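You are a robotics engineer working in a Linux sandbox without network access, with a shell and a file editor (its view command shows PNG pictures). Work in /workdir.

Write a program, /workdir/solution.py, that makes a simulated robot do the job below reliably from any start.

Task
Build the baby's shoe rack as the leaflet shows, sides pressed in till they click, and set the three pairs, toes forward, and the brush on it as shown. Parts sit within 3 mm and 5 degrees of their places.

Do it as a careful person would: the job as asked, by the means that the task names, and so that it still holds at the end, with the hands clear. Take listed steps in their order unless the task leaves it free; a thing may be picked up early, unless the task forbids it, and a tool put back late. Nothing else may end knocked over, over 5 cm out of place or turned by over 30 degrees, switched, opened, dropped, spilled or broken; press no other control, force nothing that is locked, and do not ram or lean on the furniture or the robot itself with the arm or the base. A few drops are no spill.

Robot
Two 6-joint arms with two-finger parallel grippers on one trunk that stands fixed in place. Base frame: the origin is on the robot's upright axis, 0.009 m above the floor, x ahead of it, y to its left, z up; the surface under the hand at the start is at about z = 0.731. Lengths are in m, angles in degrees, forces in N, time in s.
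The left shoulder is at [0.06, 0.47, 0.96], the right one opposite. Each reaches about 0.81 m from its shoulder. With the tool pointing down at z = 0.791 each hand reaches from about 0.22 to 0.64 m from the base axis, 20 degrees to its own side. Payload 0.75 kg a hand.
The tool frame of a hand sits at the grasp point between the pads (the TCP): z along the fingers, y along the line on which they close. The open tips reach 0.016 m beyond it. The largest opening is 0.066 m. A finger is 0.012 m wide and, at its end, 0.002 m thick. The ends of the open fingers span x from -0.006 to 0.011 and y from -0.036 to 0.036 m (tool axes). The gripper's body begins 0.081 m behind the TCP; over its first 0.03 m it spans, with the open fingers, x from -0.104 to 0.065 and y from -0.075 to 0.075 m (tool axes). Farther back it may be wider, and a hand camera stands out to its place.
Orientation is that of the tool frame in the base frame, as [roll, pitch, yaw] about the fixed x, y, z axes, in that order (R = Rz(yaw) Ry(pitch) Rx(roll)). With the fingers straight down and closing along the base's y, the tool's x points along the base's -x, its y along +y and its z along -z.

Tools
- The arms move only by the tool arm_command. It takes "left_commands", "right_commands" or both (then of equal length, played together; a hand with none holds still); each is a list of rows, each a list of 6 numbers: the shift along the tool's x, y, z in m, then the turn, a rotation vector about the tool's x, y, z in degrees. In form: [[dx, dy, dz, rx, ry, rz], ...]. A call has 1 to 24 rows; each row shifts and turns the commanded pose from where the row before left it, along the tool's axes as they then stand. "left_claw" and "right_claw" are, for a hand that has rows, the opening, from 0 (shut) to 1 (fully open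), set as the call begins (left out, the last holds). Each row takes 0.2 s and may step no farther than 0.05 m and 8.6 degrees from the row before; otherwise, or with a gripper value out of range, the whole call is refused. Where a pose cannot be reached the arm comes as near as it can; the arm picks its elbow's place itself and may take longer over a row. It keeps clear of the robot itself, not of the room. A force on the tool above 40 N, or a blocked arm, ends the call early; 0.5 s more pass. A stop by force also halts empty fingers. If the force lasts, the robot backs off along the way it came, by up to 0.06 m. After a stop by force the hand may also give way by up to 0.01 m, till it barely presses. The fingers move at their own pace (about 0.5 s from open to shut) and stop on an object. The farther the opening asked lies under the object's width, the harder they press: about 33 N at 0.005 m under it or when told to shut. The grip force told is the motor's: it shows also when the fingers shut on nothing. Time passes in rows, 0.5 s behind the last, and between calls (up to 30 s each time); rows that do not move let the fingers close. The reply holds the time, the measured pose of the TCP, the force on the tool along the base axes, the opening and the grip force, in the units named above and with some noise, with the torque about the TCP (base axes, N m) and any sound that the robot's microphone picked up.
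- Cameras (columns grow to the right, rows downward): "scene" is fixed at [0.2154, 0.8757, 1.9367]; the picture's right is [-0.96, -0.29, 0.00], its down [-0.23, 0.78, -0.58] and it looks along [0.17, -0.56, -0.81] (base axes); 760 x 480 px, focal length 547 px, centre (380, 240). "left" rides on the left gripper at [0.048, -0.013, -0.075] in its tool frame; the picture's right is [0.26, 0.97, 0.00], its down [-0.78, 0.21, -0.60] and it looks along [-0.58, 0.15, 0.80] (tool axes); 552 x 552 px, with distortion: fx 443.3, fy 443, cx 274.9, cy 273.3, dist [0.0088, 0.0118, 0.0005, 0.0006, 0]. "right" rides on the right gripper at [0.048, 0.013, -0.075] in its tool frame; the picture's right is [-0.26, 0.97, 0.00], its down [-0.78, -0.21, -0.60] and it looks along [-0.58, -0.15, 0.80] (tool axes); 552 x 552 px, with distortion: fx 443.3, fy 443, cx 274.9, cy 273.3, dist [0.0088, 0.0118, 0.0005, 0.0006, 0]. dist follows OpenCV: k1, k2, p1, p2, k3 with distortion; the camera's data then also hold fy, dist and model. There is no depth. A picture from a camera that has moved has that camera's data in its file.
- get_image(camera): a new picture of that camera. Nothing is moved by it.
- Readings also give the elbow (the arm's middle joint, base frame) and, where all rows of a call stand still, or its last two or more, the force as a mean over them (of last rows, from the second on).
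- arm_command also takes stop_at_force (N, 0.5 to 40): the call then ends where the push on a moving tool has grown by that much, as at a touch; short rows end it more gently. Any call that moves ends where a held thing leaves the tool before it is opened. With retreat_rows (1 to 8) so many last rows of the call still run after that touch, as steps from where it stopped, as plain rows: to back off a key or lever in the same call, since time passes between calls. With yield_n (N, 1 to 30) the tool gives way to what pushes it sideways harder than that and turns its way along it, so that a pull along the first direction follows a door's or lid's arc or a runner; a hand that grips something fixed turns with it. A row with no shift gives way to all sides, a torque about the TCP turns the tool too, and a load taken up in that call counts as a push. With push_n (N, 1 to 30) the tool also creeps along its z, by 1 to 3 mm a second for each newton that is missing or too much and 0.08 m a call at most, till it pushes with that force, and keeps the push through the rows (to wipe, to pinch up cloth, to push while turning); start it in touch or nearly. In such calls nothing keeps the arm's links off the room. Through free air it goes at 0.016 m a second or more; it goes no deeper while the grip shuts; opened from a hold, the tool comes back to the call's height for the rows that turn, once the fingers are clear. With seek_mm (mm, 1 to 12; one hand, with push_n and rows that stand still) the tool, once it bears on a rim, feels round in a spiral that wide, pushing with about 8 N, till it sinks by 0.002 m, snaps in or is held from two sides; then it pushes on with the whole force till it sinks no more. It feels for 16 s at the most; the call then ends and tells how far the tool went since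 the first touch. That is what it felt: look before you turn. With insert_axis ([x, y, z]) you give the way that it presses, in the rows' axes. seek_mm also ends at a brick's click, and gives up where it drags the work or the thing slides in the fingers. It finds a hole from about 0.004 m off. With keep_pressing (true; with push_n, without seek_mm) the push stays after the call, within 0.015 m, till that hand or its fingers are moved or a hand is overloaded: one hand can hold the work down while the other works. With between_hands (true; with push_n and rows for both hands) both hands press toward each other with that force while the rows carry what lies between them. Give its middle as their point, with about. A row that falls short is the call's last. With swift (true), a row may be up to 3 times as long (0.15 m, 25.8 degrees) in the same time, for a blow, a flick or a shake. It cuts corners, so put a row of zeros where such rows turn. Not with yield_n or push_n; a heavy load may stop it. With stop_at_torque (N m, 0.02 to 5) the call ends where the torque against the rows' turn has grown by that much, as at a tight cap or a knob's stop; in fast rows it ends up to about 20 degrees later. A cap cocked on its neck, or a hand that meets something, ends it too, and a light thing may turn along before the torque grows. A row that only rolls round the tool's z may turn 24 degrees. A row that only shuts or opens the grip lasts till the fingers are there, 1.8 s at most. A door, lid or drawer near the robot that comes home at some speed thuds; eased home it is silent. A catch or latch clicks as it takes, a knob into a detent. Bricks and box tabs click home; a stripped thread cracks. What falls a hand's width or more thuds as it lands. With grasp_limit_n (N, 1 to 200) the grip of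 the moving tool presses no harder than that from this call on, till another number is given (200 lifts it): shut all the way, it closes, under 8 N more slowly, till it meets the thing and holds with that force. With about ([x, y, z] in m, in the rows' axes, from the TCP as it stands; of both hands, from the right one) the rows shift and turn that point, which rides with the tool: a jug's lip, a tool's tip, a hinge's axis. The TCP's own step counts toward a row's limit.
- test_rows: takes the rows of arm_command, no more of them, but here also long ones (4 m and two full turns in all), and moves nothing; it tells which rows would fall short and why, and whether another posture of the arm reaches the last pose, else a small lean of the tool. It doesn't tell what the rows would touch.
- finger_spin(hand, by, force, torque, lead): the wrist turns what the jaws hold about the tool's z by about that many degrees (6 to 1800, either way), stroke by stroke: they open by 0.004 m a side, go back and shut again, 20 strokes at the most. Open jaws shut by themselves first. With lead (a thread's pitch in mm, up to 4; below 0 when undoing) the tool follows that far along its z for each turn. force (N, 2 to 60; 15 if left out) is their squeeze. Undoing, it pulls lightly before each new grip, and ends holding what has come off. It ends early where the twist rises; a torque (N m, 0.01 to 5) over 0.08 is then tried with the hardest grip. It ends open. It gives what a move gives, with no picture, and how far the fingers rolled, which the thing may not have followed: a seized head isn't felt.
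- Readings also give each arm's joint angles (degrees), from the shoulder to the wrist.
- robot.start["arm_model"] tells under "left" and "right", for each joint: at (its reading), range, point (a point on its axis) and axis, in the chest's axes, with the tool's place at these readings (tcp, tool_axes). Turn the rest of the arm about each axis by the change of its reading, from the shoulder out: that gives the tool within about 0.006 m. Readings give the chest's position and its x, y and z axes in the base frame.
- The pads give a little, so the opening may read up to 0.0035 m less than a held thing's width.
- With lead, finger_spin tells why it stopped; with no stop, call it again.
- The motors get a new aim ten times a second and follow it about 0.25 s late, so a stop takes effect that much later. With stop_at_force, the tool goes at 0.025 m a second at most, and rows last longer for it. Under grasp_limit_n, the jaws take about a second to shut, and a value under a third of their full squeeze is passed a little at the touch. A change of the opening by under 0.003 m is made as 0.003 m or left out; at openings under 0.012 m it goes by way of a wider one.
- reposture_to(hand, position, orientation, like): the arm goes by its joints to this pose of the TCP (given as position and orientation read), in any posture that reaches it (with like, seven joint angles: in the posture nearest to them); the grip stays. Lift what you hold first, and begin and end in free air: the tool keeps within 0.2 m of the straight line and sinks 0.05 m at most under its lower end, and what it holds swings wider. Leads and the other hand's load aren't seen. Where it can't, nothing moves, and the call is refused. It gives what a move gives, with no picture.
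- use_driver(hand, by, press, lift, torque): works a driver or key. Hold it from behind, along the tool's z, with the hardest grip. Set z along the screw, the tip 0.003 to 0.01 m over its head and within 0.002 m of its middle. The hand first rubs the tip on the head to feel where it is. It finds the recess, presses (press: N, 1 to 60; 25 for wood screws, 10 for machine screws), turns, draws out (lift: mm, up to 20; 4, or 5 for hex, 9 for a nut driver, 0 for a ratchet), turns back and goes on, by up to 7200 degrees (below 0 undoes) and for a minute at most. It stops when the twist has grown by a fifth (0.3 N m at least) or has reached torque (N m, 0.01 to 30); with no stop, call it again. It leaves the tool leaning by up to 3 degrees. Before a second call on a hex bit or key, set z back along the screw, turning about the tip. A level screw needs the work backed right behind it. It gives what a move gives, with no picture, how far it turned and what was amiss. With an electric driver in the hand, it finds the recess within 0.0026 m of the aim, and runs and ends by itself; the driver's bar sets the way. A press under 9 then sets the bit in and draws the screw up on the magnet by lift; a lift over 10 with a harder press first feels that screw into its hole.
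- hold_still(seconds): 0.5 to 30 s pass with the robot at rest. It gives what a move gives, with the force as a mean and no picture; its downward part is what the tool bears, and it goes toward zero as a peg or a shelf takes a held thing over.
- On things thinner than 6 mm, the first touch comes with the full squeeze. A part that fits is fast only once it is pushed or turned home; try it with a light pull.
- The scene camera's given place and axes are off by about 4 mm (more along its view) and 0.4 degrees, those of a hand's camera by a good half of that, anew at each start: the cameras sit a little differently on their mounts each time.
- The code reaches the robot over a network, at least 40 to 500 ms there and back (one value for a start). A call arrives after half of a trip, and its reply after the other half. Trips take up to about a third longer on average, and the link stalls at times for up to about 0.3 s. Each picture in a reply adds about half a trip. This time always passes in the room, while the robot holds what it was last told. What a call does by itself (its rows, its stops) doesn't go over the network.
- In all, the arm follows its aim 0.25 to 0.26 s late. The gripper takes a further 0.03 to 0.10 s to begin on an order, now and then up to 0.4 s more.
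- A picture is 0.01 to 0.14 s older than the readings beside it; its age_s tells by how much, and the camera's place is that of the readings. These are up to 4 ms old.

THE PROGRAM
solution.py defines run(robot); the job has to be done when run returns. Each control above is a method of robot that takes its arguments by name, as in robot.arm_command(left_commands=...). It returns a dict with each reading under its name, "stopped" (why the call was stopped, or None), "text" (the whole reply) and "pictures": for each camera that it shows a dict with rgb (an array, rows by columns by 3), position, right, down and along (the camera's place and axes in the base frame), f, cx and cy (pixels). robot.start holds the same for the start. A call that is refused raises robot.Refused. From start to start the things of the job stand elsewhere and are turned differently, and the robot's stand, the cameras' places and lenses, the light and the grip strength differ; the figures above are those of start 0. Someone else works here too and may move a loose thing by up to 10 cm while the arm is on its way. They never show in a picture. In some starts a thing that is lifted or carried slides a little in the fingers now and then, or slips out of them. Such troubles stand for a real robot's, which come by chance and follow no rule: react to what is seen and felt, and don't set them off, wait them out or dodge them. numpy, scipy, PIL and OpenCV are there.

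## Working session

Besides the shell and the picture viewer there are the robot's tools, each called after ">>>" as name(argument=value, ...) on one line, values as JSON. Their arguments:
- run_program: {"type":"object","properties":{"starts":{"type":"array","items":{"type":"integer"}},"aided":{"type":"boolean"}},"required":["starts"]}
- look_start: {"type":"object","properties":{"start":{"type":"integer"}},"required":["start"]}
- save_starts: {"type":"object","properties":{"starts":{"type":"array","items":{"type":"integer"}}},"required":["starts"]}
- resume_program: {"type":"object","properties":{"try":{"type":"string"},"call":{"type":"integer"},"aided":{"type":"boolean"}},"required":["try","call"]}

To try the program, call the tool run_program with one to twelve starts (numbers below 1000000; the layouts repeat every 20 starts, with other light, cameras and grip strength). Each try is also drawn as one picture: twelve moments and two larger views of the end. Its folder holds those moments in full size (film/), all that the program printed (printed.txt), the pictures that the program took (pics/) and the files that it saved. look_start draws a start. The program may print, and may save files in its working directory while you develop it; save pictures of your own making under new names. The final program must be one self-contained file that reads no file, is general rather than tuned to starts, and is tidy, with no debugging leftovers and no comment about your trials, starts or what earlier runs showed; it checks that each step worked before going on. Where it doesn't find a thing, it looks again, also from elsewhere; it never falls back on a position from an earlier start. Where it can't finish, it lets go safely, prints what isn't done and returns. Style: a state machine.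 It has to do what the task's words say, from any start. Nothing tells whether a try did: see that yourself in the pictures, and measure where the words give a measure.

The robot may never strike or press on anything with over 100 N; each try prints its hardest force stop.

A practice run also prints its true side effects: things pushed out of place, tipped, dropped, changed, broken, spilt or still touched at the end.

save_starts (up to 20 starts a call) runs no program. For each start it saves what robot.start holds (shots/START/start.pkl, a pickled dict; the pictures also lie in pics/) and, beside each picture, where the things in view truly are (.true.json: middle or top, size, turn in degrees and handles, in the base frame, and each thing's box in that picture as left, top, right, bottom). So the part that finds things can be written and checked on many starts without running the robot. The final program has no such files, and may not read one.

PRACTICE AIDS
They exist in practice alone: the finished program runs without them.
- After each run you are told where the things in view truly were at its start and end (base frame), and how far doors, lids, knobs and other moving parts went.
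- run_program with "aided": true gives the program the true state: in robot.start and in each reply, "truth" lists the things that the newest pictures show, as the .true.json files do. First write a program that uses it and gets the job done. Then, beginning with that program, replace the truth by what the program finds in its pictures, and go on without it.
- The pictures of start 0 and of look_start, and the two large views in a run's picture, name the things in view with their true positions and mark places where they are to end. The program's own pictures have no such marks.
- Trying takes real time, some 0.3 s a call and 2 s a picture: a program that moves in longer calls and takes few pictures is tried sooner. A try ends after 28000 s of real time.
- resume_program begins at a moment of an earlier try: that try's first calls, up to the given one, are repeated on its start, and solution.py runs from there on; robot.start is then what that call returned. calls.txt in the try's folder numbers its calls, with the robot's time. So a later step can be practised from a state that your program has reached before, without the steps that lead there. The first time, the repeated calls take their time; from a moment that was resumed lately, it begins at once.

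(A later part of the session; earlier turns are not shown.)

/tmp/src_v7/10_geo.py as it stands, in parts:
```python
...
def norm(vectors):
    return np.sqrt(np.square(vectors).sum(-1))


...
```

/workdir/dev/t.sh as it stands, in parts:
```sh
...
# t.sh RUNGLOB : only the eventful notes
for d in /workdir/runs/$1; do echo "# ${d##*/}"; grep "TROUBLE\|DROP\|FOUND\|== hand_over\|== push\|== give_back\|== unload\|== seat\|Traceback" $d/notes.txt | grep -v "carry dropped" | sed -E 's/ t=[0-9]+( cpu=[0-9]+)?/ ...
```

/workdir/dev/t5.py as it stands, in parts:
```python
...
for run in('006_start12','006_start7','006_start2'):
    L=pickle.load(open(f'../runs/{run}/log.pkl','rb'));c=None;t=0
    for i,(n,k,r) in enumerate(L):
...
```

>>> run_program(starts=[200,202,204,206,210,211,213,214,216,217,218,219])

```text
start 200: the program ran to its end; ended at 1970 s after 1133 calls; force stops 0; side effects: none; picture: runs/041_start200/film.png
truly, at the start (base frame, m): rack plinth middle [0.389, 0.115, 0.739], turned -92.0 degrees; rack slat middle [0.304, 0.421, 0.739], turned -96.0 degrees; rack slat middle [0.343, 0.398, 0.739], turned -94.0 degrees; rack slat middle [0.424, 0.385, 0.739], turned -93.0 degrees; heel rail middle [0.385, 0.395, 0.747], turned -94.0 degrees; rack slat middle [0.461, 0.385, 0.739], turned -93.0 degrees; rack slat middle [0.502, 0.401, 0.739], turned -93.0 degrees; rack slat middle [0.602, 0.113, 0.739], turned 107.0 degrees; heel rail middle [0.558, 0.384, 0.747], turned -96.0 degrees; pram shoe middle [0.587, -0.361, 0.745], turned 11.0 degrees; pram shoe middle [0.647, -0.098, 0.745], turned -31.0 degrees; pram shoe middle [0.293, -0.204, 0.745], turned 88.0 degrees; pram shoe middle [0.386, -0.382, 0.745], turned -161.0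 degrees; pram shoe middle [0.413, -0.251, 0.745], turned -174.0 degrees; pram shoe middle [0.547, -0.2, 0.745], turned 96.0 degrees; small shoe brush middle [0.501, -0.386, 0.744], turned 141.0 degrees
truly, at the end (base frame, m): rack plinth middle [0.389, 0.115, 0.739], turned -92.0 degrees; rack slat middle [0.473, 0.112, 0.823], turned 88.0 degrees; rack slat middle [0.311, 0.118, 0.768], turned 88.0 degrees; rack slat middle [0.343, 0.117, 0.768], turned 88.0 degrees; heel rail middle [0.375, 0.116, 0.776], turned -92.0 degrees; rack slat middle [0.409, 0.114, 0.823], turned 88.0 degrees; rack slat middle [0.279, 0.119, 0.768], turned 87.0 degrees; rack slat middle [0.441, 0.112, 0.823], turned 88.0 degrees; heel rail middle [0.505, 0.11, 0.831], turned -93.0 degrees; pram shoe middle [0.314, 0.19, 0.79], turned 86.0 degrees; pram shoe middle [0.312, 0.146, 0.79], turned 88.0 degrees; pram shoe middle [0.31, 0.092, 0.79], turned 87.0 degrees; pram shoe middle [0.31, 0.046, 0.79], turned 88.0 degrees; pram shoe middle [0.444, 0.184, 0.845], turned 86.0 degrees; pram shoe middle [0.443, 0.14, 0.845], turned 88.0 degrees; small shoe brush middle [0.44, 0.063, 0.844], turned 88.0 degrees
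pick: the right arm was stopped: stopped in row 8 (right hand): the held thing left the tool; the commanded pose is now the measured one
The rack is built and filled.

start 202: the program ran to its end; ended at 2072 s after 1144 calls; force stops 0; side effects: none; picture: runs/041_start202/film.png
truly, at the start (base frame, m): rack plinth middle [0.405, 0.022, 0.758], turned -82.0 degrees; rack slat middle [0.297, 0.294, 0.758], turned -86.0 degrees; rack slat middle [0.382, 0.333, 0.758], turned -88.0 degrees; heel rail middle [0.333, 0.321, 0.766], turned -86.0 degrees; rack slat middle [0.42, 0.342, 0.758], turned -87.0 degrees; rack slat middle [0.571, 0.353, 0.758], turned 93.0 degrees; rack slat middle [0.522, 0.331, 0.758], turned -83.0 degrees; heel rail middle [0.475, 0.328, 0.766], turned -88.0 degrees; pram shoe middle [0.608, -0.26, 0.763], turned 89.0 degrees; pram shoe middle [0.591, -0.328, 0.763], turned 96.0 degrees; pram shoe middle [0.304, -0.196, 0.763], turned 96.0 degrees; pram shoe middle [0.318, -0.383, 0.763], turned 116.0 degrees; pram shoe middle [0.637, -0.437, 0.763], turned 135.0 degrees; pram shoe middle [0.467, -0.419, 0.763], turned 69.0 degrees; small shoe brush middle [0.629, -0.001, 0.763], turned 106.0 degrees; stepped side middle [0.535, -0.155, 0.802], turned -89.0 degrees
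truly, at the end (base frame, m): rack plinth middle [0.405, 0.022, 0.758], turned -82.0 degrees; rack slat middle [0.359, 0.015, 0.787], turned -82.0 degrees; rack slat middle [0.456, 0.029, 0.842], turned 98.0 degrees; rack slat middle [0.295, 0.007, 0.787], turned 98.0 degrees; heel rail middle [0.391, 0.02, 0.795], turned -82.0 degrees; rack slat middle [0.488, 0.034, 0.842], turned -82.0 degrees; rack slat middle [0.327, 0.011, 0.787], turned -82.0 degrees; rack slat middle [0.424, 0.025, 0.842], turned -82.0 degrees; heel rail middle [0.52, 0.037, 0.85], turned -82.0 degrees; pram shoe middle [0.318, 0.083, 0.809], turned 98.0 degrees; pram shoe middle [0.326, 0.04, 0.809], turned 98.0 degrees; pram shoe middle [0.333, -0.016, 0.809], turned 97.0 degrees; pram shoe middle [0.339, -0.059, 0.809], turned 98.0 degrees; pram shoe middle [0.448, 0.1, 0.864], turned 98.0 degrees; pram shoe middle [0.455, 0.057, 0.864], turned 98.0 degrees; small shoe brush middle [0.462, -0.021, 0.863], turned 98.0 degrees
The rack is built and filled.

start 204: the program ran to its end; ended at 1978 s after 1116 calls; force stops 0; side effects: none; picture: runs/041_start204/film.png
truly, at the start (base frame, m): rack plinth middle [0.395, 0.039, 0.748], turned -98.0 degrees; rack slat middle [0.319, 0.352, 0.748], turned -104.0 degrees; rack slat middle [0.373, 0.351, 0.748], turned -97.0 degrees; rack slat middle [0.456, 0.34, 0.748], turned -97.0 degrees; heel rail middle [0.419, 0.336, 0.756], turned -99.0 degrees; rack slat middle [0.499, 0.409, 0.748], turned -98.0 degrees; rack slat middle [0.534, 0.311, 0.748], turned -99.0 degrees; rack slat middle [0.647, 0.273, 0.748], turned 73.0 degrees; heel rail middle [0.585, 0.326, 0.756], turned -92.0 degrees; pram shoe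 middle [0.388, -0.424, 0.754], turned 5.0 degrees; pram shoe middle [0.554, -0.358, 0.754], turned -44.0 degrees; pram shoe middle [0.283, -0.238, 0.754], turned 86.0 degrees; pram shoe middle [0.279, -0.382, 0.754], turned -22.0 degrees; pram shoe middle [0.41, -0.246, 0.754], turned 87.0 degrees; pram shoe middle [0.411, -0.312, 0.754], turned 78.0 degrees; small shoe brush middle [0.615, 0.039, 0.753], turned 141.0 degrees
truly, at the end (base frame, m): rack plinth middle [0.395, 0.039, 0.748], turned -98.0 degrees; rack slat middle [0.479, 0.027, 0.832], turned 83.0 degrees; rack slat middle [0.286, 0.054, 0.777], turned 82.0 degrees; rack slat middle [0.35, 0.045, 0.777], turned 82.0 degrees; heel rail middle [0.382, 0.041, 0.785], turned -98.0 degrees; rack slat middle [0.415, 0.036, 0.832], turned -98.0 degrees; rack slat middle [0.318, 0.049, 0.777], turned 82.0 degrees; rack slat middle [0.447, 0.032, 0.832], turned 82.0 degrees; heel rail middle [0.51, 0.024, 0.84], turned -98.0 degrees; pram shoe middle [0.33, 0.12, 0.799], turned 82.0 degrees; pram shoe middle [0.323, 0.077, 0.799], turned 82.0 degrees; pram shoe middle [0.316, 0.022, 0.799], turned 81.0 degrees; pram shoe middle [0.31, -0.021, 0.799], turned 82.0 degrees; pram shoe middle [0.456, 0.102, 0.854], turned 81.0 degrees; pram shoe middle [0.452, 0.059, 0.854], turned 83.0 degrees; small shoe brush middle [0.439, -0.018, 0.853], turned 82.0 degrees
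pick: the slat isn't where it was
The rack is built and filled.

start 206: the program ran to its end; ended at 1567 s after 956 calls; force stops 0; side effects: none; picture: runs/041_start206/film.png
truly, at the start (base frame, m): rack plinth middle [0.44, 0.016, 0.752], turned -81.0 degrees; rack slat middle [0.228, 0.302, 0.752], turned -85.0 degrees; rack slat middle [0.289, 0.282, 0.752], turned -86.0 degrees; rack slat middle [0.37, 0.336, 0.752], turned -82.0 degrees; heel rail middle [0.332, 0.286, 0.76], turned -83.0 degrees; rack slat middle [0.627, 0.303, 0.752], turned 88.0 degrees; rack slat middle [0.422, 0.31, 0.752], turned -91.0 degrees; rack slat middle [0.537, 0.352, 0.752], turned -88.0 degrees; heel rail middle [0.487, 0.358, 0.76], turned -83.0 degrees; pram shoe middle [0.629, -0.275, 0.758], turned 100.0 degrees; pram shoe middle [0.675, -0.382, 0.758], turned 106.0 degrees; pram shoe middle [0.35, -0.277, 0.758], turned 93.0 degrees; pram shoe middle [0.357, -0.355, 0.758], turned -96.0 degrees; pram shoe middle [0.524, -0.47, 0.758], turned 93.0 degrees; pram shoe middle [0.478, -0.297, 0.758], turned -22.0 degrees; small shoe brush middle [0.663, -0.162, 0.757], turned -51.0 degrees
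truly, at the end (base frame, m): rack plinth middle [0.44, 0.016, 0.752], turned -81.0 degrees; rack slat middle [0.395, 0.009, 0.781], turned 99.0 degrees; rack slat middle [0.491, 0.024, 0.836], turned 99.0 degrees; rack slat middle [0.332, -0.001, 0.781], turned 99.0 degrees; heel rail middle [0.426, 0.014, 0.789], turned 99.0 degrees; rack slat middle [0.46, 0.019, 0.836], turned 99.0 degrees; rack slat middle [0.363, 0.005, 0.781], turned -81.0 degrees; rack slat middle [0.523, 0.029, 0.836], turned -81.0 degrees; heel rail middle [0.555, 0.034, 0.844], turned -81.0 degrees; pram shoe middle [0.353, 0.075, 0.803], turned 99.0 degrees; pram shoe middle [0.36, 0.033, 0.803], turned 99.0 degrees; pram shoe middle [0.369, -0.023, 0.803], turned 99.0 degrees; pram shoe middle [0.374, -0.066, 0.803], turned 99.0 degrees; pram shoe middle [0.482, 0.096, 0.858], turned 99.0 degrees; pram shoe middle [0.488, 0.051, 0.858], turned 99.0 degrees; small shoe brush middle [0.499, -0.024, 0.857], turned -82.0 degrees
pick: the slat isn't where it was
pick: the left arm was stopped: stopped in row 7 (left hand): the held thing left the tool; the commanded pose is now the measured one
pick: the right arm was stopped: stopped in row 8 (right hand): the held thing left the tool; the commanded pose is now the measured one
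The rack is built and filled.

start 210: the program ran to its end; ended at 1901 s after 1095 calls; force stops 0; side effects: none; picture: runs/041_start210/film.png
truly, at the start (base frame, m): rack plinth middle [0.377, 0.075, 0.748], turned -84.0 degrees; rack slat middle [0.209, 0.364, 0.748], turned -83.0 degrees; rack slat middle [0.246, 0.356, 0.748], turned -82.0 degrees; rack slat middle [0.356, 0.357, 0.748], turned -83.0 degrees; heel rail middle [0.323, 0.361, 0.756], turned -83.0 degrees; rack slat middle [0.414, 0.484, 0.748], turned 93.0 degrees; rack slat middle [0.604, 0.275, 0.748], turned 82.0 degrees; rack slat middle [0.52, 0.375, 0.748], turned -82.0 degrees; heel rail middle [0.48, 0.378, 0.756], turned -83.0 degrees; pram shoe middle [0.623, -0.223, 0.754], turned 70.0 degrees; pram shoe middle [0.687, -0.33, 0.754], turned -123.0 degrees; pram shoe middle [0.493, -0.231, 0.754], turned -94.0 degrees; pram shoe middle [0.357, -0.322, 0.754], turned 80.0 degrees; pram shoe middle [0.64, -0.047, 0.754], turned -150.0 degrees; pram shoe middle [0.546, -0.383, 0.754], turned -81.0 degrees; small shoe brush middle [0.592, 0.081, 0.753], turned -122.0 degrees
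truly, at the end (base frame, m): rack plinth middle [0.377, 0.075, 0.748], turned -84.0 degrees; rack slat middle [0.299, 0.067, 0.777], turned 96.0 degrees; rack slat middle [0.331, 0.07, 0.777], turned 96.0 degrees; rack slat middle [0.397, 0.077, 0.832], turned 96.0 degrees; heel rail middle [0.493, 0.086, 0.84], turned 96.0 degrees; rack slat middle [0.461, 0.083, 0.832], turned 96.0 degrees; rack slat middle [0.429, 0.079, 0.832], turned 96.0 degrees; rack slat middle [0.267, 0.064, 0.777], turned 96.0 degrees; heel rail middle [0.363, 0.073, 0.785], turned 96.0 degrees; pram shoe middle [0.292, 0.14, 0.799], turned 94.0 degrees; pram shoe middle [0.299, 0.094, 0.799], turned 96.0 degrees; pram shoe middle [0.302, 0.041, 0.799], turned 95.0 degrees; pram shoe middle [0.308, -0.004, 0.799], turned 97.0 degrees; pram shoe middle [0.424, 0.153, 0.854], turned 97.0 degrees; pram shoe middle [0.427, 0.109, 0.854], turned 97.0 degrees; small shoe brush middle [0.433, 0.03, 0.853], turned -84.0 degrees
The rack is built and filled.

start 211: the program ran to its end; ended at 1686 s after 1003 calls; force stops 0; side effects: none; picture: runs/041_start211/film.png
truly, at the start (base frame, m): rack plinth middle [0.362, 0.017, 0.754], turned -91.0 degrees; rack slat middle [0.184, 0.331, 0.754], turned -87.0 degrees; rack slat middle [0.219, 0.315, 0.754], turned -89.0 degrees; rack slat middle [0.335, 0.297, 0.754], turned -88.0 degrees; heel rail middle [0.299, 0.317, 0.762], turned -87.0 degrees; rack slat middle [0.375, 0.314, 0.754], turned -84.0 degrees; rack slat middle [0.432, 0.335, 0.754], turned -82.0 degrees; rack slat middle [0.573, 0.231, 0.754], turned -80.0 degrees; heel rail middle [0.498, 0.361, 0.762], turned -90.0 degrees; pram shoe middle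 [0.671, -0.257, 0.76], turned 96.0 degrees; pram shoe middle [0.507, -0.437, 0.76], turned -101.0 degrees; pram shoe middle [0.573, -0.213, 0.76], turned 176.0 degrees; pram shoe middle [0.29, -0.402, 0.76], turned 97.0 degrees; pram shoe middle [0.331, -0.268, 0.76], turned 88.0 degrees; pram shoe middle [0.416, -0.341, 0.76], turned 85.0 degrees; small shoe brush middle [0.613, -0.06, 0.759], turned -169.0 degrees
truly, at the end (base frame, m): rack plinth middle [0.362, 0.017, 0.754], turned -91.0 degrees; rack slat middle [0.251, 0.018, 0.783], turned 89.0 degrees; rack slat middle [0.284, 0.018, 0.783], turned 89.0 degrees; rack slat middle [0.316, 0.018, 0.783], turned 90.0 degrees; heel rail middle [0.348, 0.018, 0.791], turned 89.0 degrees; rack slat middle [0.382, 0.017, 0.838], turned -91.0 degrees; rack slat middle [0.446, 0.016, 0.838], turned -91.0 degrees; rack slat middle [0.413, 0.017, 0.838], turned -91.0 degrees; heel rail middle [0.478, 0.016, 0.846], turned -91.0 degrees; pram shoe middle [0.285, 0.09, 0.805], turned 89.0 degrees; pram shoe middle [0.285, 0.046, 0.805], turned 89.0 degrees; pram shoe middle [0.286, -0.01, 0.805], turned 89.0 degrees; pram shoe middle [0.286, -0.053, 0.805], turned 90.0 degrees; pram shoe middle [0.415, 0.088, 0.86], turned 88.0 degrees; pram shoe middle [0.415, 0.044, 0.86], turned 89.0 degrees; small shoe brush middle [0.413, -0.033, 0.859], turned 89.0 degrees
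pick: the fingers don't get round the brush
The rack is built and filled.

start 213: the program ran to its end; ended at 1949 s after 1186 calls; force stops 0; side effects: none; picture: runs/041_start213/film.png
truly, at the start (base frame, m): rack plinth middle [0.428, 0.001, 0.745], turned -85.0 degrees; rack slat middle [0.279, 0.291, 0.745], turned -83.0 degrees; rack slat middle [0.312, 0.28, 0.745], turned -83.0 degrees; rack slat middle [0.401, 0.284, 0.745], turned -83.0 degrees; heel rail middle [0.347, 0.292, 0.753], turned -86.0 degrees; rack slat middle [0.456, 0.303, 0.745], turned -77.0 degrees; rack slat middle [0.63, 0.239, 0.745], turned 101.0 degrees; rack slat middle [0.555, 0.31, 0.745], turned -81.0 degrees; heel rail middle [0.507, 0.301, 0.753], turned -85.0 degrees; pram shoe middle [0.656, -0.327, 0.751], turned 21.0 degrees; pram shoe middle [0.669, -0.13, 0.751], turned 99.0 degrees; pram shoe middle [0.508, -0.463, 0.751], turned 74.0 degrees; pram shoe middle [0.371, -0.416, 0.751], turned 162.0 degrees; pram shoe middle [0.519, -0.289, 0.751], turned 82.0 degrees; pram shoe middle [0.479, -0.38, 0.751], turned 88.0 degrees; small shoe brush middle [0.711, -0.217, 0.75], turned -167.0 degrees
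truly, at the end (base frame, m): rack plinth middle [0.428, 0.001, 0.745], turned -85.0 degrees; rack slat middle [0.48, 0.005, 0.829], turned 95.0 degrees; rack slat middle [0.382, -0.003, 0.774], turned -85.0 degrees; rack slat middle [0.512, 0.008, 0.829], turned -85.0 degrees; heel rail middle [0.544, 0.01, 0.837], turned -86.0 degrees; rack slat middle [0.318, -0.008, 0.774], turned 95.0 degrees; rack slat middle [0.448, 0.002, 0.829], turned 95.0 degrees; rack slat middle [0.35, -0.005, 0.774], turned -85.0 degrees; heel rail middle [0.414, -0.001, 0.782], turned -85.0 degrees; pram shoe middle [0.346, 0.067, 0.796], turned 94.0 degrees; pram shoe middle [0.348, 0.022, 0.796], turned 95.0 degrees; pram shoe middle [0.355, -0.032, 0.796], turned 95.0 degrees; pram shoe middle [0.358, -0.077, 0.796], turned 96.0 degrees; pram shoe middle [0.475, 0.076, 0.851], turned 93.0 degrees; pram shoe middle [0.479, 0.032, 0.851], turned 94.0 degrees; small shoe brush middle [0.484, -0.044, 0.85], turned -86.0 degrees
The rack is built and filled.

start 214: the program ran to its end; ended at 2186 s after 1354 calls; force stops 0; side effects: none; picture: runs/041_start214/film.png
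truly, at the start (base frame, m): rack plinth middle [0.42, 0.086, 0.74], turned 93.0 degrees; rack slat middle [0.216, 0.377, 0.74], turned -86.0 degrees; rack slat middle [0.267, 0.372, 0.74], turned -90.0 degrees; rack slat middle [0.349, 0.383, 0.74], turned -90.0 degrees; heel rail middle [0.307, 0.369, 0.748], turned -88.0 degrees; rack slat middle [0.558, 0.46, 0.74], turned -85.0 degrees; rack slat middle [0.609, 0.401, 0.74], turned -86.0 degrees; rack slat middle [0.503, 0.428, 0.74], turned -86.0 degrees; heel rail middle [0.439, 0.445, 0.748], turned -96.0 degrees; pram shoe middle [0.701, -0.195, 0.746], turned -103.0 degrees; pram shoe middle [0.483, -0.259, 0.746], turned -92.0 degrees; pram shoe middle [0.349, -0.247, 0.746], turned 99.0 degrees; pram shoe middle [0.279, -0.311, 0.746], turned 94.0 degrees; pram shoe middle [0.619, -0.357, 0.746], turned 47.0 degrees; pram shoe middle [0.391, -0.42, 0.746], turned -14.0 degrees; small shoe brush middle [0.578, -0.114, 0.745], turned -62.0 degrees
truly, at the end (base frame, m): rack plinth middle [0.42, 0.087, 0.74], turned 93.0 degrees; rack slat middle [0.4, 0.086, 0.824], turned -87.0 degrees; rack slat middle [0.466, 0.089, 0.769], turned -87.0 degrees; rack slat middle [0.337, 0.082, 0.824], turned -87.0 degrees; heel rail middle [0.305, 0.081, 0.832], turned -87.0 degrees; rack slat middle [0.369, 0.085, 0.824], turned -87.0 degrees; rack slat middle [0.498, 0.092, 0.769], turned -87.0 degrees; rack slat middle [0.53, 0.093, 0.769], turned -87.0 degrees; heel rail middle [0.434, 0.088, 0.777], turned -87.0 degrees; pram shoe middle [0.502, 0.021, 0.791], turned -87.0 degrees; pram shoe middle [0.499, 0.063, 0.791], turned -86.0 degrees; pram shoe middle [0.495, 0.119, 0.791], turned -87.0 degrees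; pram shoe middle [0.492, 0.164, 0.791], turned -86.0 degrees; pram shoe middle [0.371, 0.013, 0.846], turned -87.0 degrees; pram shoe middle [0.369, 0.055, 0.846], turned -84.0 degrees; small shoe brush middle [0.366, 0.133, 0.845], turned -87.0 degrees
insert: the rail doesn't go into its place
pick: the fingers don't get round the shoe
The rack is built and filled.

start 216: the program ran to its end; ended at 2669 s after 1326 calls; force stops 0; side effects: none; picture: runs/041_start216/film.png
truly, at the start (base frame, m): rack plinth middle [0.437, 0.019, 0.746], turned -98.0 degrees; rack slat middle [0.331, 0.364, 0.746], turned -96.0 degrees; rack slat middle [0.366, 0.324, 0.746], turned -95.0 degrees; rack slat middle [0.456, 0.321, 0.746], turned -97.0 degrees; heel rail middle [0.425, 0.358, 0.754], turned -96.0 degrees; rack slat middle [0.506, 0.325, 0.746], turned -98.0 degrees; rack slat middle [0.54, 0.31, 0.746], turned -97.0 degrees; rack slat middle [0.64, 0.378, 0.746], turned 91.0 degrees; heel rail middle [0.576, 0.308, 0.754], turned -99.0 degrees; pram shoe middle [0.614, -0.298, 0.752], turned -91.0 degrees; pram shoe middle [0.422, -0.443, 0.752], turned 93.0 degrees; pram shoe middle [0.336, -0.28, 0.752], turned 70.0 degrees; pram shoe middle [0.256, -0.467, 0.752], turned -54.0 degrees; pram shoe middle [0.486, -0.365, 0.752], turned 85.0 degrees; pram shoe middle [0.334, -0.35, 0.752], turned -103.0 degrees; small shoe brush middle [0.665, -0.07, 0.751], turned 133.0 degrees
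truly, at the end (base frame, m): rack plinth middle [0.437, 0.019, 0.746], turned -98.0 degrees; rack slat middle [0.521, 0.007, 0.83], turned -98.0 degrees; rack slat middle [0.36, 0.03, 0.775], turned 82.0 degrees; rack slat middle [0.457, 0.016, 0.83], turned -98.0 degrees; heel rail middle [0.423, 0.021, 0.783], turned -98.0 degrees; rack slat middle [0.329, 0.034, 0.775], turned 82.0 degrees; rack slat middle [0.489, 0.012, 0.83], turned -98.0 degrees; rack slat middle [0.392, 0.025, 0.775], turned 82.0 degrees; heel rail middle [0.552, 0.002, 0.838], turned -98.0 degrees; pram shoe middle [0.372, 0.101, 0.797], turned 81.0 degrees; pram shoe middle [0.366, 0.056, 0.797], turned 81.0 degrees; pram shoe middle [0.358, 0.001, 0.797], turned 82.0 degrees; pram shoe middle [0.352, -0.041, 0.797], turned 83.0 degrees; pram shoe middle [0.501, 0.082, 0.852], turned 80.0 degrees; pram shoe middle [0.494, 0.038, 0.852], turned 82.0 degrees; small shoe brush middle [0.482, -0.038, 0.851], turned 82.0 degrees
carry: the left arm was stopped: stopped in row 4 (left hand): the held thing left the tool; the commanded pose is now the measured one
The rack is built and filled.

start 217: the program ran to its end; ended at 2412 s after 1126 calls; force stops 0; side effects: none; picture: runs/041_start217/film.png
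truly, at the start (base frame, m): rack plinth middle [0.421, 0.087, 0.753], turned -92.0 degrees; rack slat middle [0.299, 0.363, 0.753], turned -96.0 degrees; rack slat middle [0.348, 0.409, 0.753], turned -93.0 degrees; rack slat middle [0.434, 0.397, 0.753], turned -93.0 degrees; heel rail middle [0.395, 0.369, 0.761], turned 88.0 degrees; rack slat middle [0.472, 0.384, 0.753], turned -92.0 degrees; rack slat middle [0.524, 0.411, 0.753], turned -92.0 degrees; rack slat middle [0.625, 0.378, 0.753], turned -89.0 degrees; heel rail middle [0.556, 0.38, 0.761], turned -92.0 degrees; pram shoe middle [0.617, -0.242, 0.759], turned 117.0 degrees; pram shoe middle [0.418, -0.392, 0.759], turned 3.0 degrees; pram shoe middle [0.298, -0.207, 0.759], turned 75.0 degrees; pram shoe middle [0.296, -0.309, 0.759], turned 43.0 degrees; pram shoe middle [0.474, -0.26, 0.759], turned 176.0 degrees; pram shoe middle [0.642, 0.032, 0.759], turned 174.0 degrees; small shoe brush middle [0.67, -0.353, 0.758], turned 148.0 degrees
truly, at the end (base frame, m): rack plinth middle [0.421, 0.087, 0.753], turned -92.0 degrees; rack slat middle [0.473, 0.085, 0.837], turned 88.0 degrees; rack slat middle [0.311, 0.092, 0.782], turned 88.0 degrees; rack slat middle [0.343, 0.09, 0.782], turned 88.0 degrees; heel rail middle [0.407, 0.088, 0.79], turned -92.0 degrees; rack slat middle [0.376, 0.089, 0.782], turned 88.0 degrees; rack slat middle [0.441, 0.086, 0.837], turned 88.0 degrees; rack slat middle [0.505, 0.084, 0.837], turned -92.0 degrees; heel rail middle [0.537, 0.082, 0.845], turned -92.0 degrees; pram shoe middle [0.348, 0.162, 0.804], turned 87.0 degrees; pram shoe middle [0.346, 0.117, 0.804], turned 88.0 degrees; pram shoe middle [0.343, 0.062, 0.804], turned 85.0 degrees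; pram shoe middle [0.343, 0.019, 0.804], turned 88.0 degrees; pram shoe middle [0.477, 0.156, 0.859], turned 86.0 degrees; pram shoe middle [0.475, 0.112, 0.859], turned 89.0 degrees; small shoe brush middle [0.47, 0.036, 0.858], turned 87.0 degrees
approach: the shoe isn't where it was
pick: the left arm was stopped: stopped in row 8 (left hand): the held thing left the tool; the commanded pose is now the measured one
pick: the left arm was stopped: stopped in row 8 (left hand): the held thing left the tool; the commanded pose is now the measured one
The rack is built and filled.

start 218: the program ran to its end; ended at 2775 s after 1717 calls; force stops 0; side effects: none; picture: runs/041_start218/film.png
truly, at the start (base frame, m): rack plinth middle [0.464, 0.043, 0.756], turned -82.0 degrees; rack slat middle [0.267, 0.291, 0.756], turned -74.0 degrees; rack slat middle [0.309, 0.303, 0.756], turned -77.0 degrees; rack slat middle [0.385, 0.365, 0.756], turned 105.0 degrees; heel rail middle [0.349, 0.312, 0.764], turned -76.0 degrees; rack slat middle [0.431, 0.332, 0.756], turned -77.0 degrees; rack slat middle [0.472, 0.341, 0.756], turned -78.0 degrees; rack slat middle [0.582, 0.365, 0.756], turned -73.0 degrees; heel rail middle [0.518, 0.357, 0.764], turned -74.0 degrees; pram shoe middle [0.712, -0.19, 0.762], turned 98.0 degrees; pram shoe middle [0.767, -0.289, 0.762], turned 26.0 degrees; pram shoe middle [0.446, -0.31, 0.762], turned 110.0 degrees; pram shoe middle [0.66, -0.309, 0.762], turned -41.0 degrees; pram shoe middle [0.575, -0.246, 0.762], turned 104.0 degrees; pram shoe middle [0.513, -0.379, 0.762], turned -49.0 degrees; small shoe brush middle [0.66, 0.064, 0.761], turned -179.0 degrees
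truly, at the end (base frame, m): rack plinth middle [0.464, 0.043, 0.756], turned -82.0 degrees; rack slat middle [0.418, 0.036, 0.785], turned -82.0 degrees; rack slat middle [0.516, 0.049, 0.84], turned 98.0 degrees; rack slat middle [0.548, 0.054, 0.84], turned 98.0 degrees; heel rail middle [0.579, 0.058, 0.848], turned -82.0 degrees; rack slat middle [0.484, 0.045, 0.84], turned -82.0 degrees; rack slat middle [0.387, 0.032, 0.785], turned 98.0 degrees; rack slat middle [0.355, 0.027, 0.785], turned 98.0 degrees; heel rail middle [0.45, 0.04, 0.793], turned 98.0 degrees; pram shoe middle [0.378, 0.103, 0.807], turned 96.0 degrees; pram shoe middle [0.385, 0.06, 0.807], turned 99.0 degrees; pram shoe middle [0.393, 0.005, 0.807], turned 99.0 degrees; pram shoe middle [0.398, -0.039, 0.807], turned 98.0 degrees; pram shoe middle [0.506, 0.12, 0.862], turned 96.0 degrees; pram shoe middle [0.513, 0.076, 0.862], turned 99.0 degrees; small shoe brush middle [0.523, 0.002, 0.861], turned 98.0 degrees
carry: the left arm was stopped: stopped in row 5 (left hand): the held thing left the tool; the commanded pose is now the measured one
approach: the slat isn't where it was
insert: the rail doesn't go into its place
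insert: the rail doesn't go into its place
carry: the left arm was stopped: stopped in row 24 (left hand): the held thing left the tool; the commanded pose is now the measured one
insert: the right arm can't reach
pick: the fingers don't get round the shoe
pick: the right arm was stopped: stopped in row 8 (right hand): the held thing left the tool; the commanded pose is now the measured one
The rack is built and filled.

start 219: the program ran to its end; ended at 2301 s after 1278 calls; force stops 0; side effects: none; picture: runs/041_start219/film.png
truly, at the start (base frame, m): rack plinth middle [0.423, 0.033, 0.756], turned -94.0 degrees; rack slat middle [0.238, 0.34, 0.756], turned -92.0 degrees; rack slat middle [0.283, 0.318, 0.756], turned -88.0 degrees; rack slat middle [0.367, 0.322, 0.756], turned -88.0 degrees; heel rail middle [0.325, 0.337, 0.764], turned -91.0 degrees; rack slat middle [0.41, 0.357, 0.756], turned -85.0 degrees; rack slat middle [0.451, 0.325, 0.756], turned -88.0 degrees; rack slat middle [0.6, 0.398, 0.756], turned -80.0 degrees; heel rail middle [0.533, 0.353, 0.764], turned -85.0 degrees; pram shoe middle [0.491, -0.245, 0.762], turned 83.0 degrees; pram shoe middle [0.584, -0.325, 0.762], turned 93.0 degrees; pram shoe middle [0.286, -0.269, 0.762], turned 94.0 degrees; pram shoe middle [0.323, -0.345, 0.762], turned 92.0 degrees; pram shoe middle [0.503, -0.46, 0.762], turned 38.0 degrees; pram shoe middle [0.379, -0.482, 0.762], turned 31.0 degrees; small shoe brush middle [0.632, -0.146, 0.761], turned -27.0 degrees
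truly, at the end (base frame, m): rack plinth middle [0.423, 0.033, 0.756], turned -94.0 degrees; rack slat middle [0.313, 0.04, 0.785], turned 86.0 degrees; rack slat middle [0.377, 0.035, 0.785], turned 86.0 degrees; rack slat middle [0.443, 0.032, 0.84], turned -94.0 degrees; heel rail middle [0.409, 0.034, 0.793], turned 86.0 degrees; rack slat middle [0.345, 0.037, 0.785], turned 86.0 degrees; rack slat middle [0.507, 0.028, 0.84], turned -93.0 degrees; rack slat middle [0.475, 0.03, 0.84], turned -94.0 degrees; heel rail middle [0.539, 0.025, 0.848], turned 86.0 degrees; pram shoe middle [0.351, 0.111, 0.807], turned 86.0 degrees; pram shoe middle [0.348, 0.065, 0.807], turned 86.0 degrees; pram shoe middle [0.346, 0.009, 0.807], turned 86.0 degrees; pram shoe middle [0.341, -0.034, 0.807], turned 86.0 degrees; pram shoe middle [0.481, 0.102, 0.862], turned 86.0 degrees; pram shoe middle [0.478, 0.056, 0.862], turned 87.0 degrees; small shoe brush middle [0.471, -0.02, 0.861], turned -93.0 degrees
pick: the right arm was stopped: stopped in row 8 (right hand): the held thing left the tool; the commanded pose is now the measured one
pick: the shoe isn't where it was
The rack is built and filled.
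```

```bash
cd /workdir; cp solution.py /tmp/final_v1.py; cp -r src /tmp/src_v8; ls runs/041_start200; ls runs/041_start200/pics | tail -4; sed -n '1,3p;200,203p' runs/041_start200/calls.txt | cut -c1-260; grep -c -i "snap\|click" runs/041_start200/calls.txt; grep -rl "truly, at the end" runs/041_start200 runs/*.txt 2>/dev/null | head; du -sh runs; df -h . | tail -1
```

```text
calls.txt
film
film.png
pics
printed.txt
solution.py
991_left.json
991_left.png
992_right.json
992_right.png
1 2.2 s reposture_to
2 4.6 s reposture_to
3 4.8 s get_image
200 400.4 s get_image
201 402.8 s arm_command
202 403.0 s get_image
203 408.6 s arm_command
0
16G	runs
/dev/vda        252G   18G   64G  22% /
```

```bash
cd /workdir/dev; cat > end41.txt <<'E'
200 P 389 115 -92 B 473 112 311 118 343 117 375 116 409 114 279 119 441 112 505 110 S 314 190 86 312 146 88 310 92 87 310 46 88 444 184 86 443 140 88 440 63 88
202 P 405 22 -82 B 359 15 456 29 295 7 391 20 488 34 327 11 424 25 520 37 S 318 83 98 326 40 98 333 -16 97 339 -59 98 448 100 98 455 57 98 462 -21 98
204 P 395 39 -98 B 479 27 286 54 350 45 382 41 415 36 318 49 447 32 510 24 S 330 120 82 323 77 82 316 22 81 310 -21 82 456 102 81 452 59 83 439 -18 82
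206 P 440 16 -81 B 395 9 491 24 332 -1 426 14 460 19 363 5 523 29 555 34 S 353 75 99 360 33 99 369 -23 99 374 -66 99 482 96 99 488 51 99 499 -24 -82
210 P 377 75 -84 B 299 67 331 70 397 77 493 86 461 83 429 79 267 64 363 73 S 292 140 94 299 94 96 302 41 95 308 -4 97 424 153 97 427 109 97 433 30 -84
211 P 362 17 -91 B 251 18 284 18 316 18 348 18 382 17 446 16 413 17 478 16 S 285 90 89 285 46 89 286 -10 89 286 -53 90 415 88 88 415 44 89 413 -33 89
213 P 428 1 -85 B 480 5 382 -3 512 8 544 10 318 -8 448 2 350 -5 414 -1 S 346 67 94 348 22 95 355 -32 95 358 -77 96 475 76 93 479 32 94 484 -44 -86
214 P 420 87 93 B 400 86 466 89 337 82 305 81 369 85 498 92 530 93 434 88 S 502 21 -87 499 63 -86 495 119 -87 492 164 -86 371 13 -87 369 55 -84 366 133 -87
216 P 437 19 -98 B 521 7 360 30 457 16 423 21 329 34 489 12 392 25 552 2 S 372 101 81 366 56 81 358 1 82 352 -41 83 501 82 80 494 38 82 482 -38 82
217 P 421 87 -92 B 473 85 311 92 343 90 407 88 376 89 441 86 505 84 537 82 S 348 162 87 346 117 88 343 62 85 343 19 88 477 156 86 475 112 89 470 36 87
218 P 464 43 -82 B 418 36 516 49 548 54 579 58 484 45 387 32 355 27 450 40 S 378 103 96 385 60 99 393 5 99 398 -39 98 506 120 96 513 76 99 523 2 98
219 P 423 33 -94 B 313 40 377 35 443 32 409 34 345 37 507 28 475 30 539 25 S 351 111 86 348 65 86 346 9 86 341 -34 86 481 102 86 478 56 87 471 -20 -93
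E
cat > ev3.py <<'E'
import sys,numpy as np
from scipy.optimize import least_squares
np.set_printoptions(suppress=True,precision=1,linewidth=200)
BAR=np.array([[0,y] for y in(-110,-78,-46,-14,20,52,84,116)])
SH=np.array([[x+d,y] for x,y in((-50,-76.5),(50,-76.5),(-50,53.5)) for d in(-22,22)]+[[50,52]]);A=[];W=[]
for f in sys.argv[1:]:
  for l in open(f):
    w=l.split();P=np.array(w[2:5],float);B=np.array(w[6:22],float).reshape(-1,2);S=np.array(w[23:],float).reshape(-1,3)
    def loc(p,v): a=np.radians(P[2]+v[2]);return (p-P[:2]-v[:2])@np.array([[np.cos(a),-np.sin(a)],[np.sin(a),np.cos(a)]])
    def eb(v): p=loc(B,v);return p[np.argsort(p[:,1])]-BAR
    v=least_squares(lambda v:np.r_[eb(v).ravel(),v*1.5],[0,0,0]).x
    e=loc(S[:,:2],v)-SH;a=(S[:,2]-P[2]-v[2]+90)%180-90;A.append(e);W.append(a)
    print(w[0],'bars %.1f'%np.linalg.norm(eb(v),axis=1).max(),'free',np.linalg.norm(e,axis=1),'deg %.1f'%abs(a).max())
print('mean',np.mean(A,0).T,np.mean(W,0),'sd',np.std(A,0).T,sep='\n')
E
python3 ev3.py end41.txt
```

```text
200 bars 0.8 free [1.4 1.7 2.5 0.3 1.5 0.9 1. ] deg 1.7
202 bars 0.9 free [1.  1.3 0.5 1.  0.6 1.2 1.1] deg 0.9
204 bars 0.8 free [1.  0.3 0.6 1.1 2.3 0.5 1.2] deg 1.3
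206 bars 0.8 free [0.7 1.  0.3 1.7 0.5 1.2 1.3] deg 0.8
210 bars 0.8 free [2.2 1.4 2.3 0.5 1.6 1.3 0.7] deg 1.6
211 bars 0.9 free [1.1 0.6 1.  1.8 1.3 0.9 0.4] deg 1.4
213 bars 0.7 free [0.6 1.6 1.6 0.4 1.  1.  0.8] deg 1.6
214 bars 0.9 free [2.1 0.9 0.3 1.1 0.7 1.4 1.3] deg 2.9
216 bars 0.7 free [0.3 1.4 1.  0.9 0.8 1.1 0.2] deg 1.9
217 bars 0.9 free [0.4 1.2 0.6 1.5 1.  1.1 1.4] deg 2.7
218 bars 0.7 free [0.6 0.6 1.2 0.4 1.6 1.5 2.1] deg 1.8
219 bars 0.7 free [1.5 0.7 1.3 1.2 0.6 1.5 0.8] deg 0.6
mean
[[-0.1  0.2 -0.4 -0.5  0.4  0.5 -0.5]
 [-0.5 -0.2  0.2  0.2 -0.4 -0.3 -0.2]]
[-0.7  0.1 -0.4  0.5 -0.9  0.6 -0.1]
sd
[[0.8 0.7 0.8 0.5 0.7 0.9 0.7]
 [0.8 0.8 0.9 0.8 0.8 0.5 0.7]]
```

```bash
cd /workdir; python3 - <<'E'
import cv2,glob,numpy as np
ims=[]
for d in sorted(glob.glob('runs/041_*')):
    fs=sorted(glob.glob(d+'/pics/*.png'),key=lambda f:int(f.split('/')[-1].split('_')[0]))[-6:]
    def score(f):
        h=cv2.cvtColor(cv2.imread(f),cv2.COLOR_BGR2HSV);s=h[...,1]>130
        return min((s&((h[...,0]<7)|(h[...,0]>170))).mean(),(s&(h[...,0]>75)&(h[...,0]<100)).mean(),((h[...,1]>170)&(h[...,0]>20)&(h[...,0]<32)).mean())
    im=cv2.resize(cv2.imread(max(fs,key=score)),(330,330),interpolation=cv2.INTER_AREA);cv2.putText(im,d[-3:],(5,22),0,.7,(0,0,255),2);ims.append(im)
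cv2.imwrite('/tmp/a.png',np.vstack([np.hstack(ims[i:i+4]) for i in (0,4,8)]))
E
```

```text
(no output)
```

View /tmp/a.png

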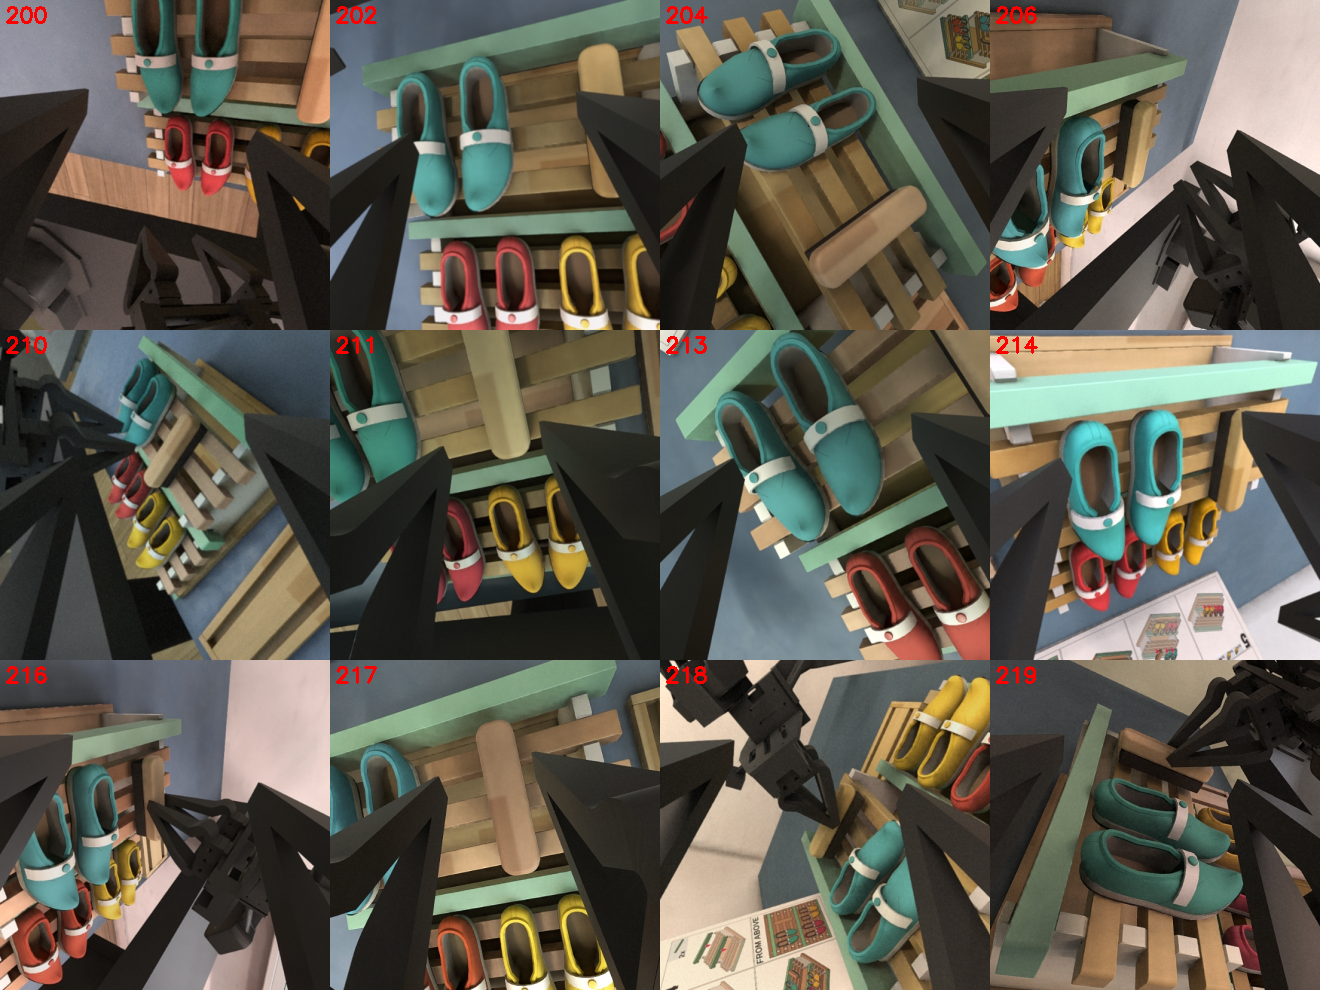

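```bash
cd /workdir/dev; cat ev2.py; grep -h "press False" ../runs/03[0-3]*/notes.txt | wc -l;  grep -h "press True" ../runs/03[0-3]*/notes.txt | wc -l; grep -c "== review" ../runs/03[23]*/notes.txt | tr '\n' ' ' | sed 's/..\/runs\///g; s/\/notes.txt//g'; echo; grep -h "\] review" ../runs/033_start159/notes.txt; grep -h "PLACED shoe\|LEFT shoe" ../runs/033_start15[68]/notes.txt | cut -c1-80
```

```text
from lib import *
from scipy.optimize import least_squares
Y=[-110,-78,-46,-14,20,52,84,116];BAR=np.array([[0,y,(29.4,84.4)[i//4]+8*(i%4==3)] for i,y in enumerate(Y)]);rows=[]
for d in [d for a in sys.argv[1:] for d in sorted(glob.glob('/workdir/runs/'+a))]:
    if 'placed 17' not in open(d+'/printed.txt').read() and 'placed 16' not in open(d+'/printed.txt').read(): continue
    T=pickle.load(open(d+'/log.pkl','rb'))[-1][2]['truth'];R=load_job(d+'/end.pkl',None).room;P=[t for t in T if 'plinth' in t['name']]
    c=np.array(P[0]['centre'])*1e3;pts=lambda ks:np.array([t['centre'] for t in T if any(k in t['name'] for k in ks)]).reshape(-1,3)*1e3
    loc=lambda p,v:(p-c-[*v[:2],0])@turn(2,np.radians(P[0]['yaw']+v[2]))[:3,:3]
    def err(p,G): e=p[:,None]-G;return e[range(len(p)),norm(e).argmin(1)]
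    v=least_squares(lambda v:np.r_[err(loc(pts(['slat','rail']),v),BAR).ravel(),v*1.5],[0,0,0],loss='cauchy').x;S=loc(pts(['shoe']),v)+[0,0,8];yw=[t['yaw']-P[0]['yaw']-v[2] for t in T if 'shoe' in t['name']]
    for k,sl in enumerate(sum(STEPS[3:],[])):
        for p in R.pieces:
            if p.slot is sl:
                g=apply(sl.poses[0],middle_of(p.shape));i=norm(S-g).argmin();L=p.relative(R.plinth)[0]
                rows.append([k,*(S[i]-g)[:2],(yw[i]+90)%180-90,*(apply(L,middle_of(p.shape))-g)[:2],(heading(L)/DEG+90)%180-90])
A=np.array(rows);np.set_printoptions(precision=1)
for k in range(7): B=A[A[:,0]==k];print(k,len(B),'true',B[:,1:4].mean(0),B[:,1:4].std(0),'own',B[:,4:].mean(0),B[:,4:].std(0),'true-own',(B[:,1:4]-B[:,4:]).mean(0),(B[:,1:4]-B[:,4:]).std(0))
print(np.sort(norm(A[:,1:3]))[-8:],np.sort(abs(A[:,3]))[-6:],np.sort(norm(A[:,4:6]))[-6:])
7
44
032_start141:1 032_start143:2 032_start145:2 032_start146:1 032_start147:1 032_start148:1 032_start149:1 033_start150:1 033_start151:0 033_start152:1 033_start155:1 033_start156:1 033_start158:2 033_start159:1 
[1032] review shoe True 1.17 [-1.11 0.06 -0.52 -0.09 0.28 -1.4 ]
[1032] review shoe True 1.09 [ 0.01 -0.98 -0.34 0.08 -0.09 0.81]
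[1032] review shoe True 1.36 [ 1.24 0.23 -0.23 -0.36 0.22 0.77]
[1032] review shoe True 1.11 [ 0.38 0.87 -0.5 -0.19 -0.24 -0.61]
[1032] review shoe True 1.31 [ 0.91 0.92 0.02 -0.14 0.05 -0.4 ]
[1032] review shoe True 0.50 [-0.14 -0.43 -0.24 -0.1 -0.03 0.14]
[1032] review brush True 1.36 [ -0.77 1.1 -0.14 -0.13 -0.01 179.19]
[815] LEFT shoe [ 0.37 -1.6 -0.04 -0.01 0.02 -0.46] 0.71
[852] PLACED shoe [ 1.22 0.04 -0.12 -0.02 0. -0.08] 0.64
[921] PLACED shoe [-0.08 -1.04 -0.07 -0.08 0.01 1.63] 0.59
[1000] LEFT shoe [-1.92 -0.13 -0.08 0. 0.04 0.6 ] 0.60
[1036] PLACED shoe [ 0.18 0.86 -0.1 -0. 0.01 -0.47] 0.58
[1072] PLACED shoe [-1.09 0.3 -0.05 -0.04 -0.02 -0.43] 0.61
[1097] LEFT shoe [-0.46 0.16 -0.02 -0.07 0.01 0.35] 0.72
[1149] PLACED shoe [ 0.53 0.44 -0.08 -0.06 0.02 -0.26] 0.60
[1178] LEFT shoe [-0.02 -0.35 -0. -0.02 -0.02 1.56] 0.70
[1243] PLACED shoe [ 0.17 -0.28 -0.08 -0.03 -0. 1.34] 0.67
[643] LEFT shoe [-1.7 -1.24 -0.01 -0.04 -0.01 -1.47] 0.68
[680] PLACED shoe [ 1.45 -0.4 -0.07 -0.06 -0.01 -0.5 ] 0.68
[829] LEFT shoe [-0.84 -1.68 -0.08 -0.02 -0.03 0.51] 0.56
[866] PLACED shoe [ 0.87 0.9 -0.04 -0.1 -0.02 -0.27] 0.57
[912] PLACED shoe [-0.89 0.66 -0.03 -0.06 0.02 -0.44] 0.63
[948] PLACED shoe [ 1.12 0.14 -0. -0.06 0.02 -0.05] 0.53
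[977] LEFT shoe [-0.97 -0.45 -0.04 0.02 0.03 -0.4 ] 0.78
[1033] PLACED shoe [-0.47 0.7 -0.15 -0.04 0.01 -1.66] 0.55
[1091] LEFT shoe [-0.64 -0.23 -0.02 -0.04 0.01 1.73] 1.05
[1172] LEFT shoe [ 2.02 -0.96 -0.05 -0.06 0.01 0.04] 0.61
[1210] PLACED shoe [ 1.26 0.01 -0.12 -0.03 -0.03 0.07] 0.59
[1358] LEFT shoe [ 2.73 0.36 0.01 -0.06 -0.01 1.23] 0.65
[1421] PLACED shoe [ 0.72 -1.21 -0.01 -0.14 -0.04 1.24] 0.54
```

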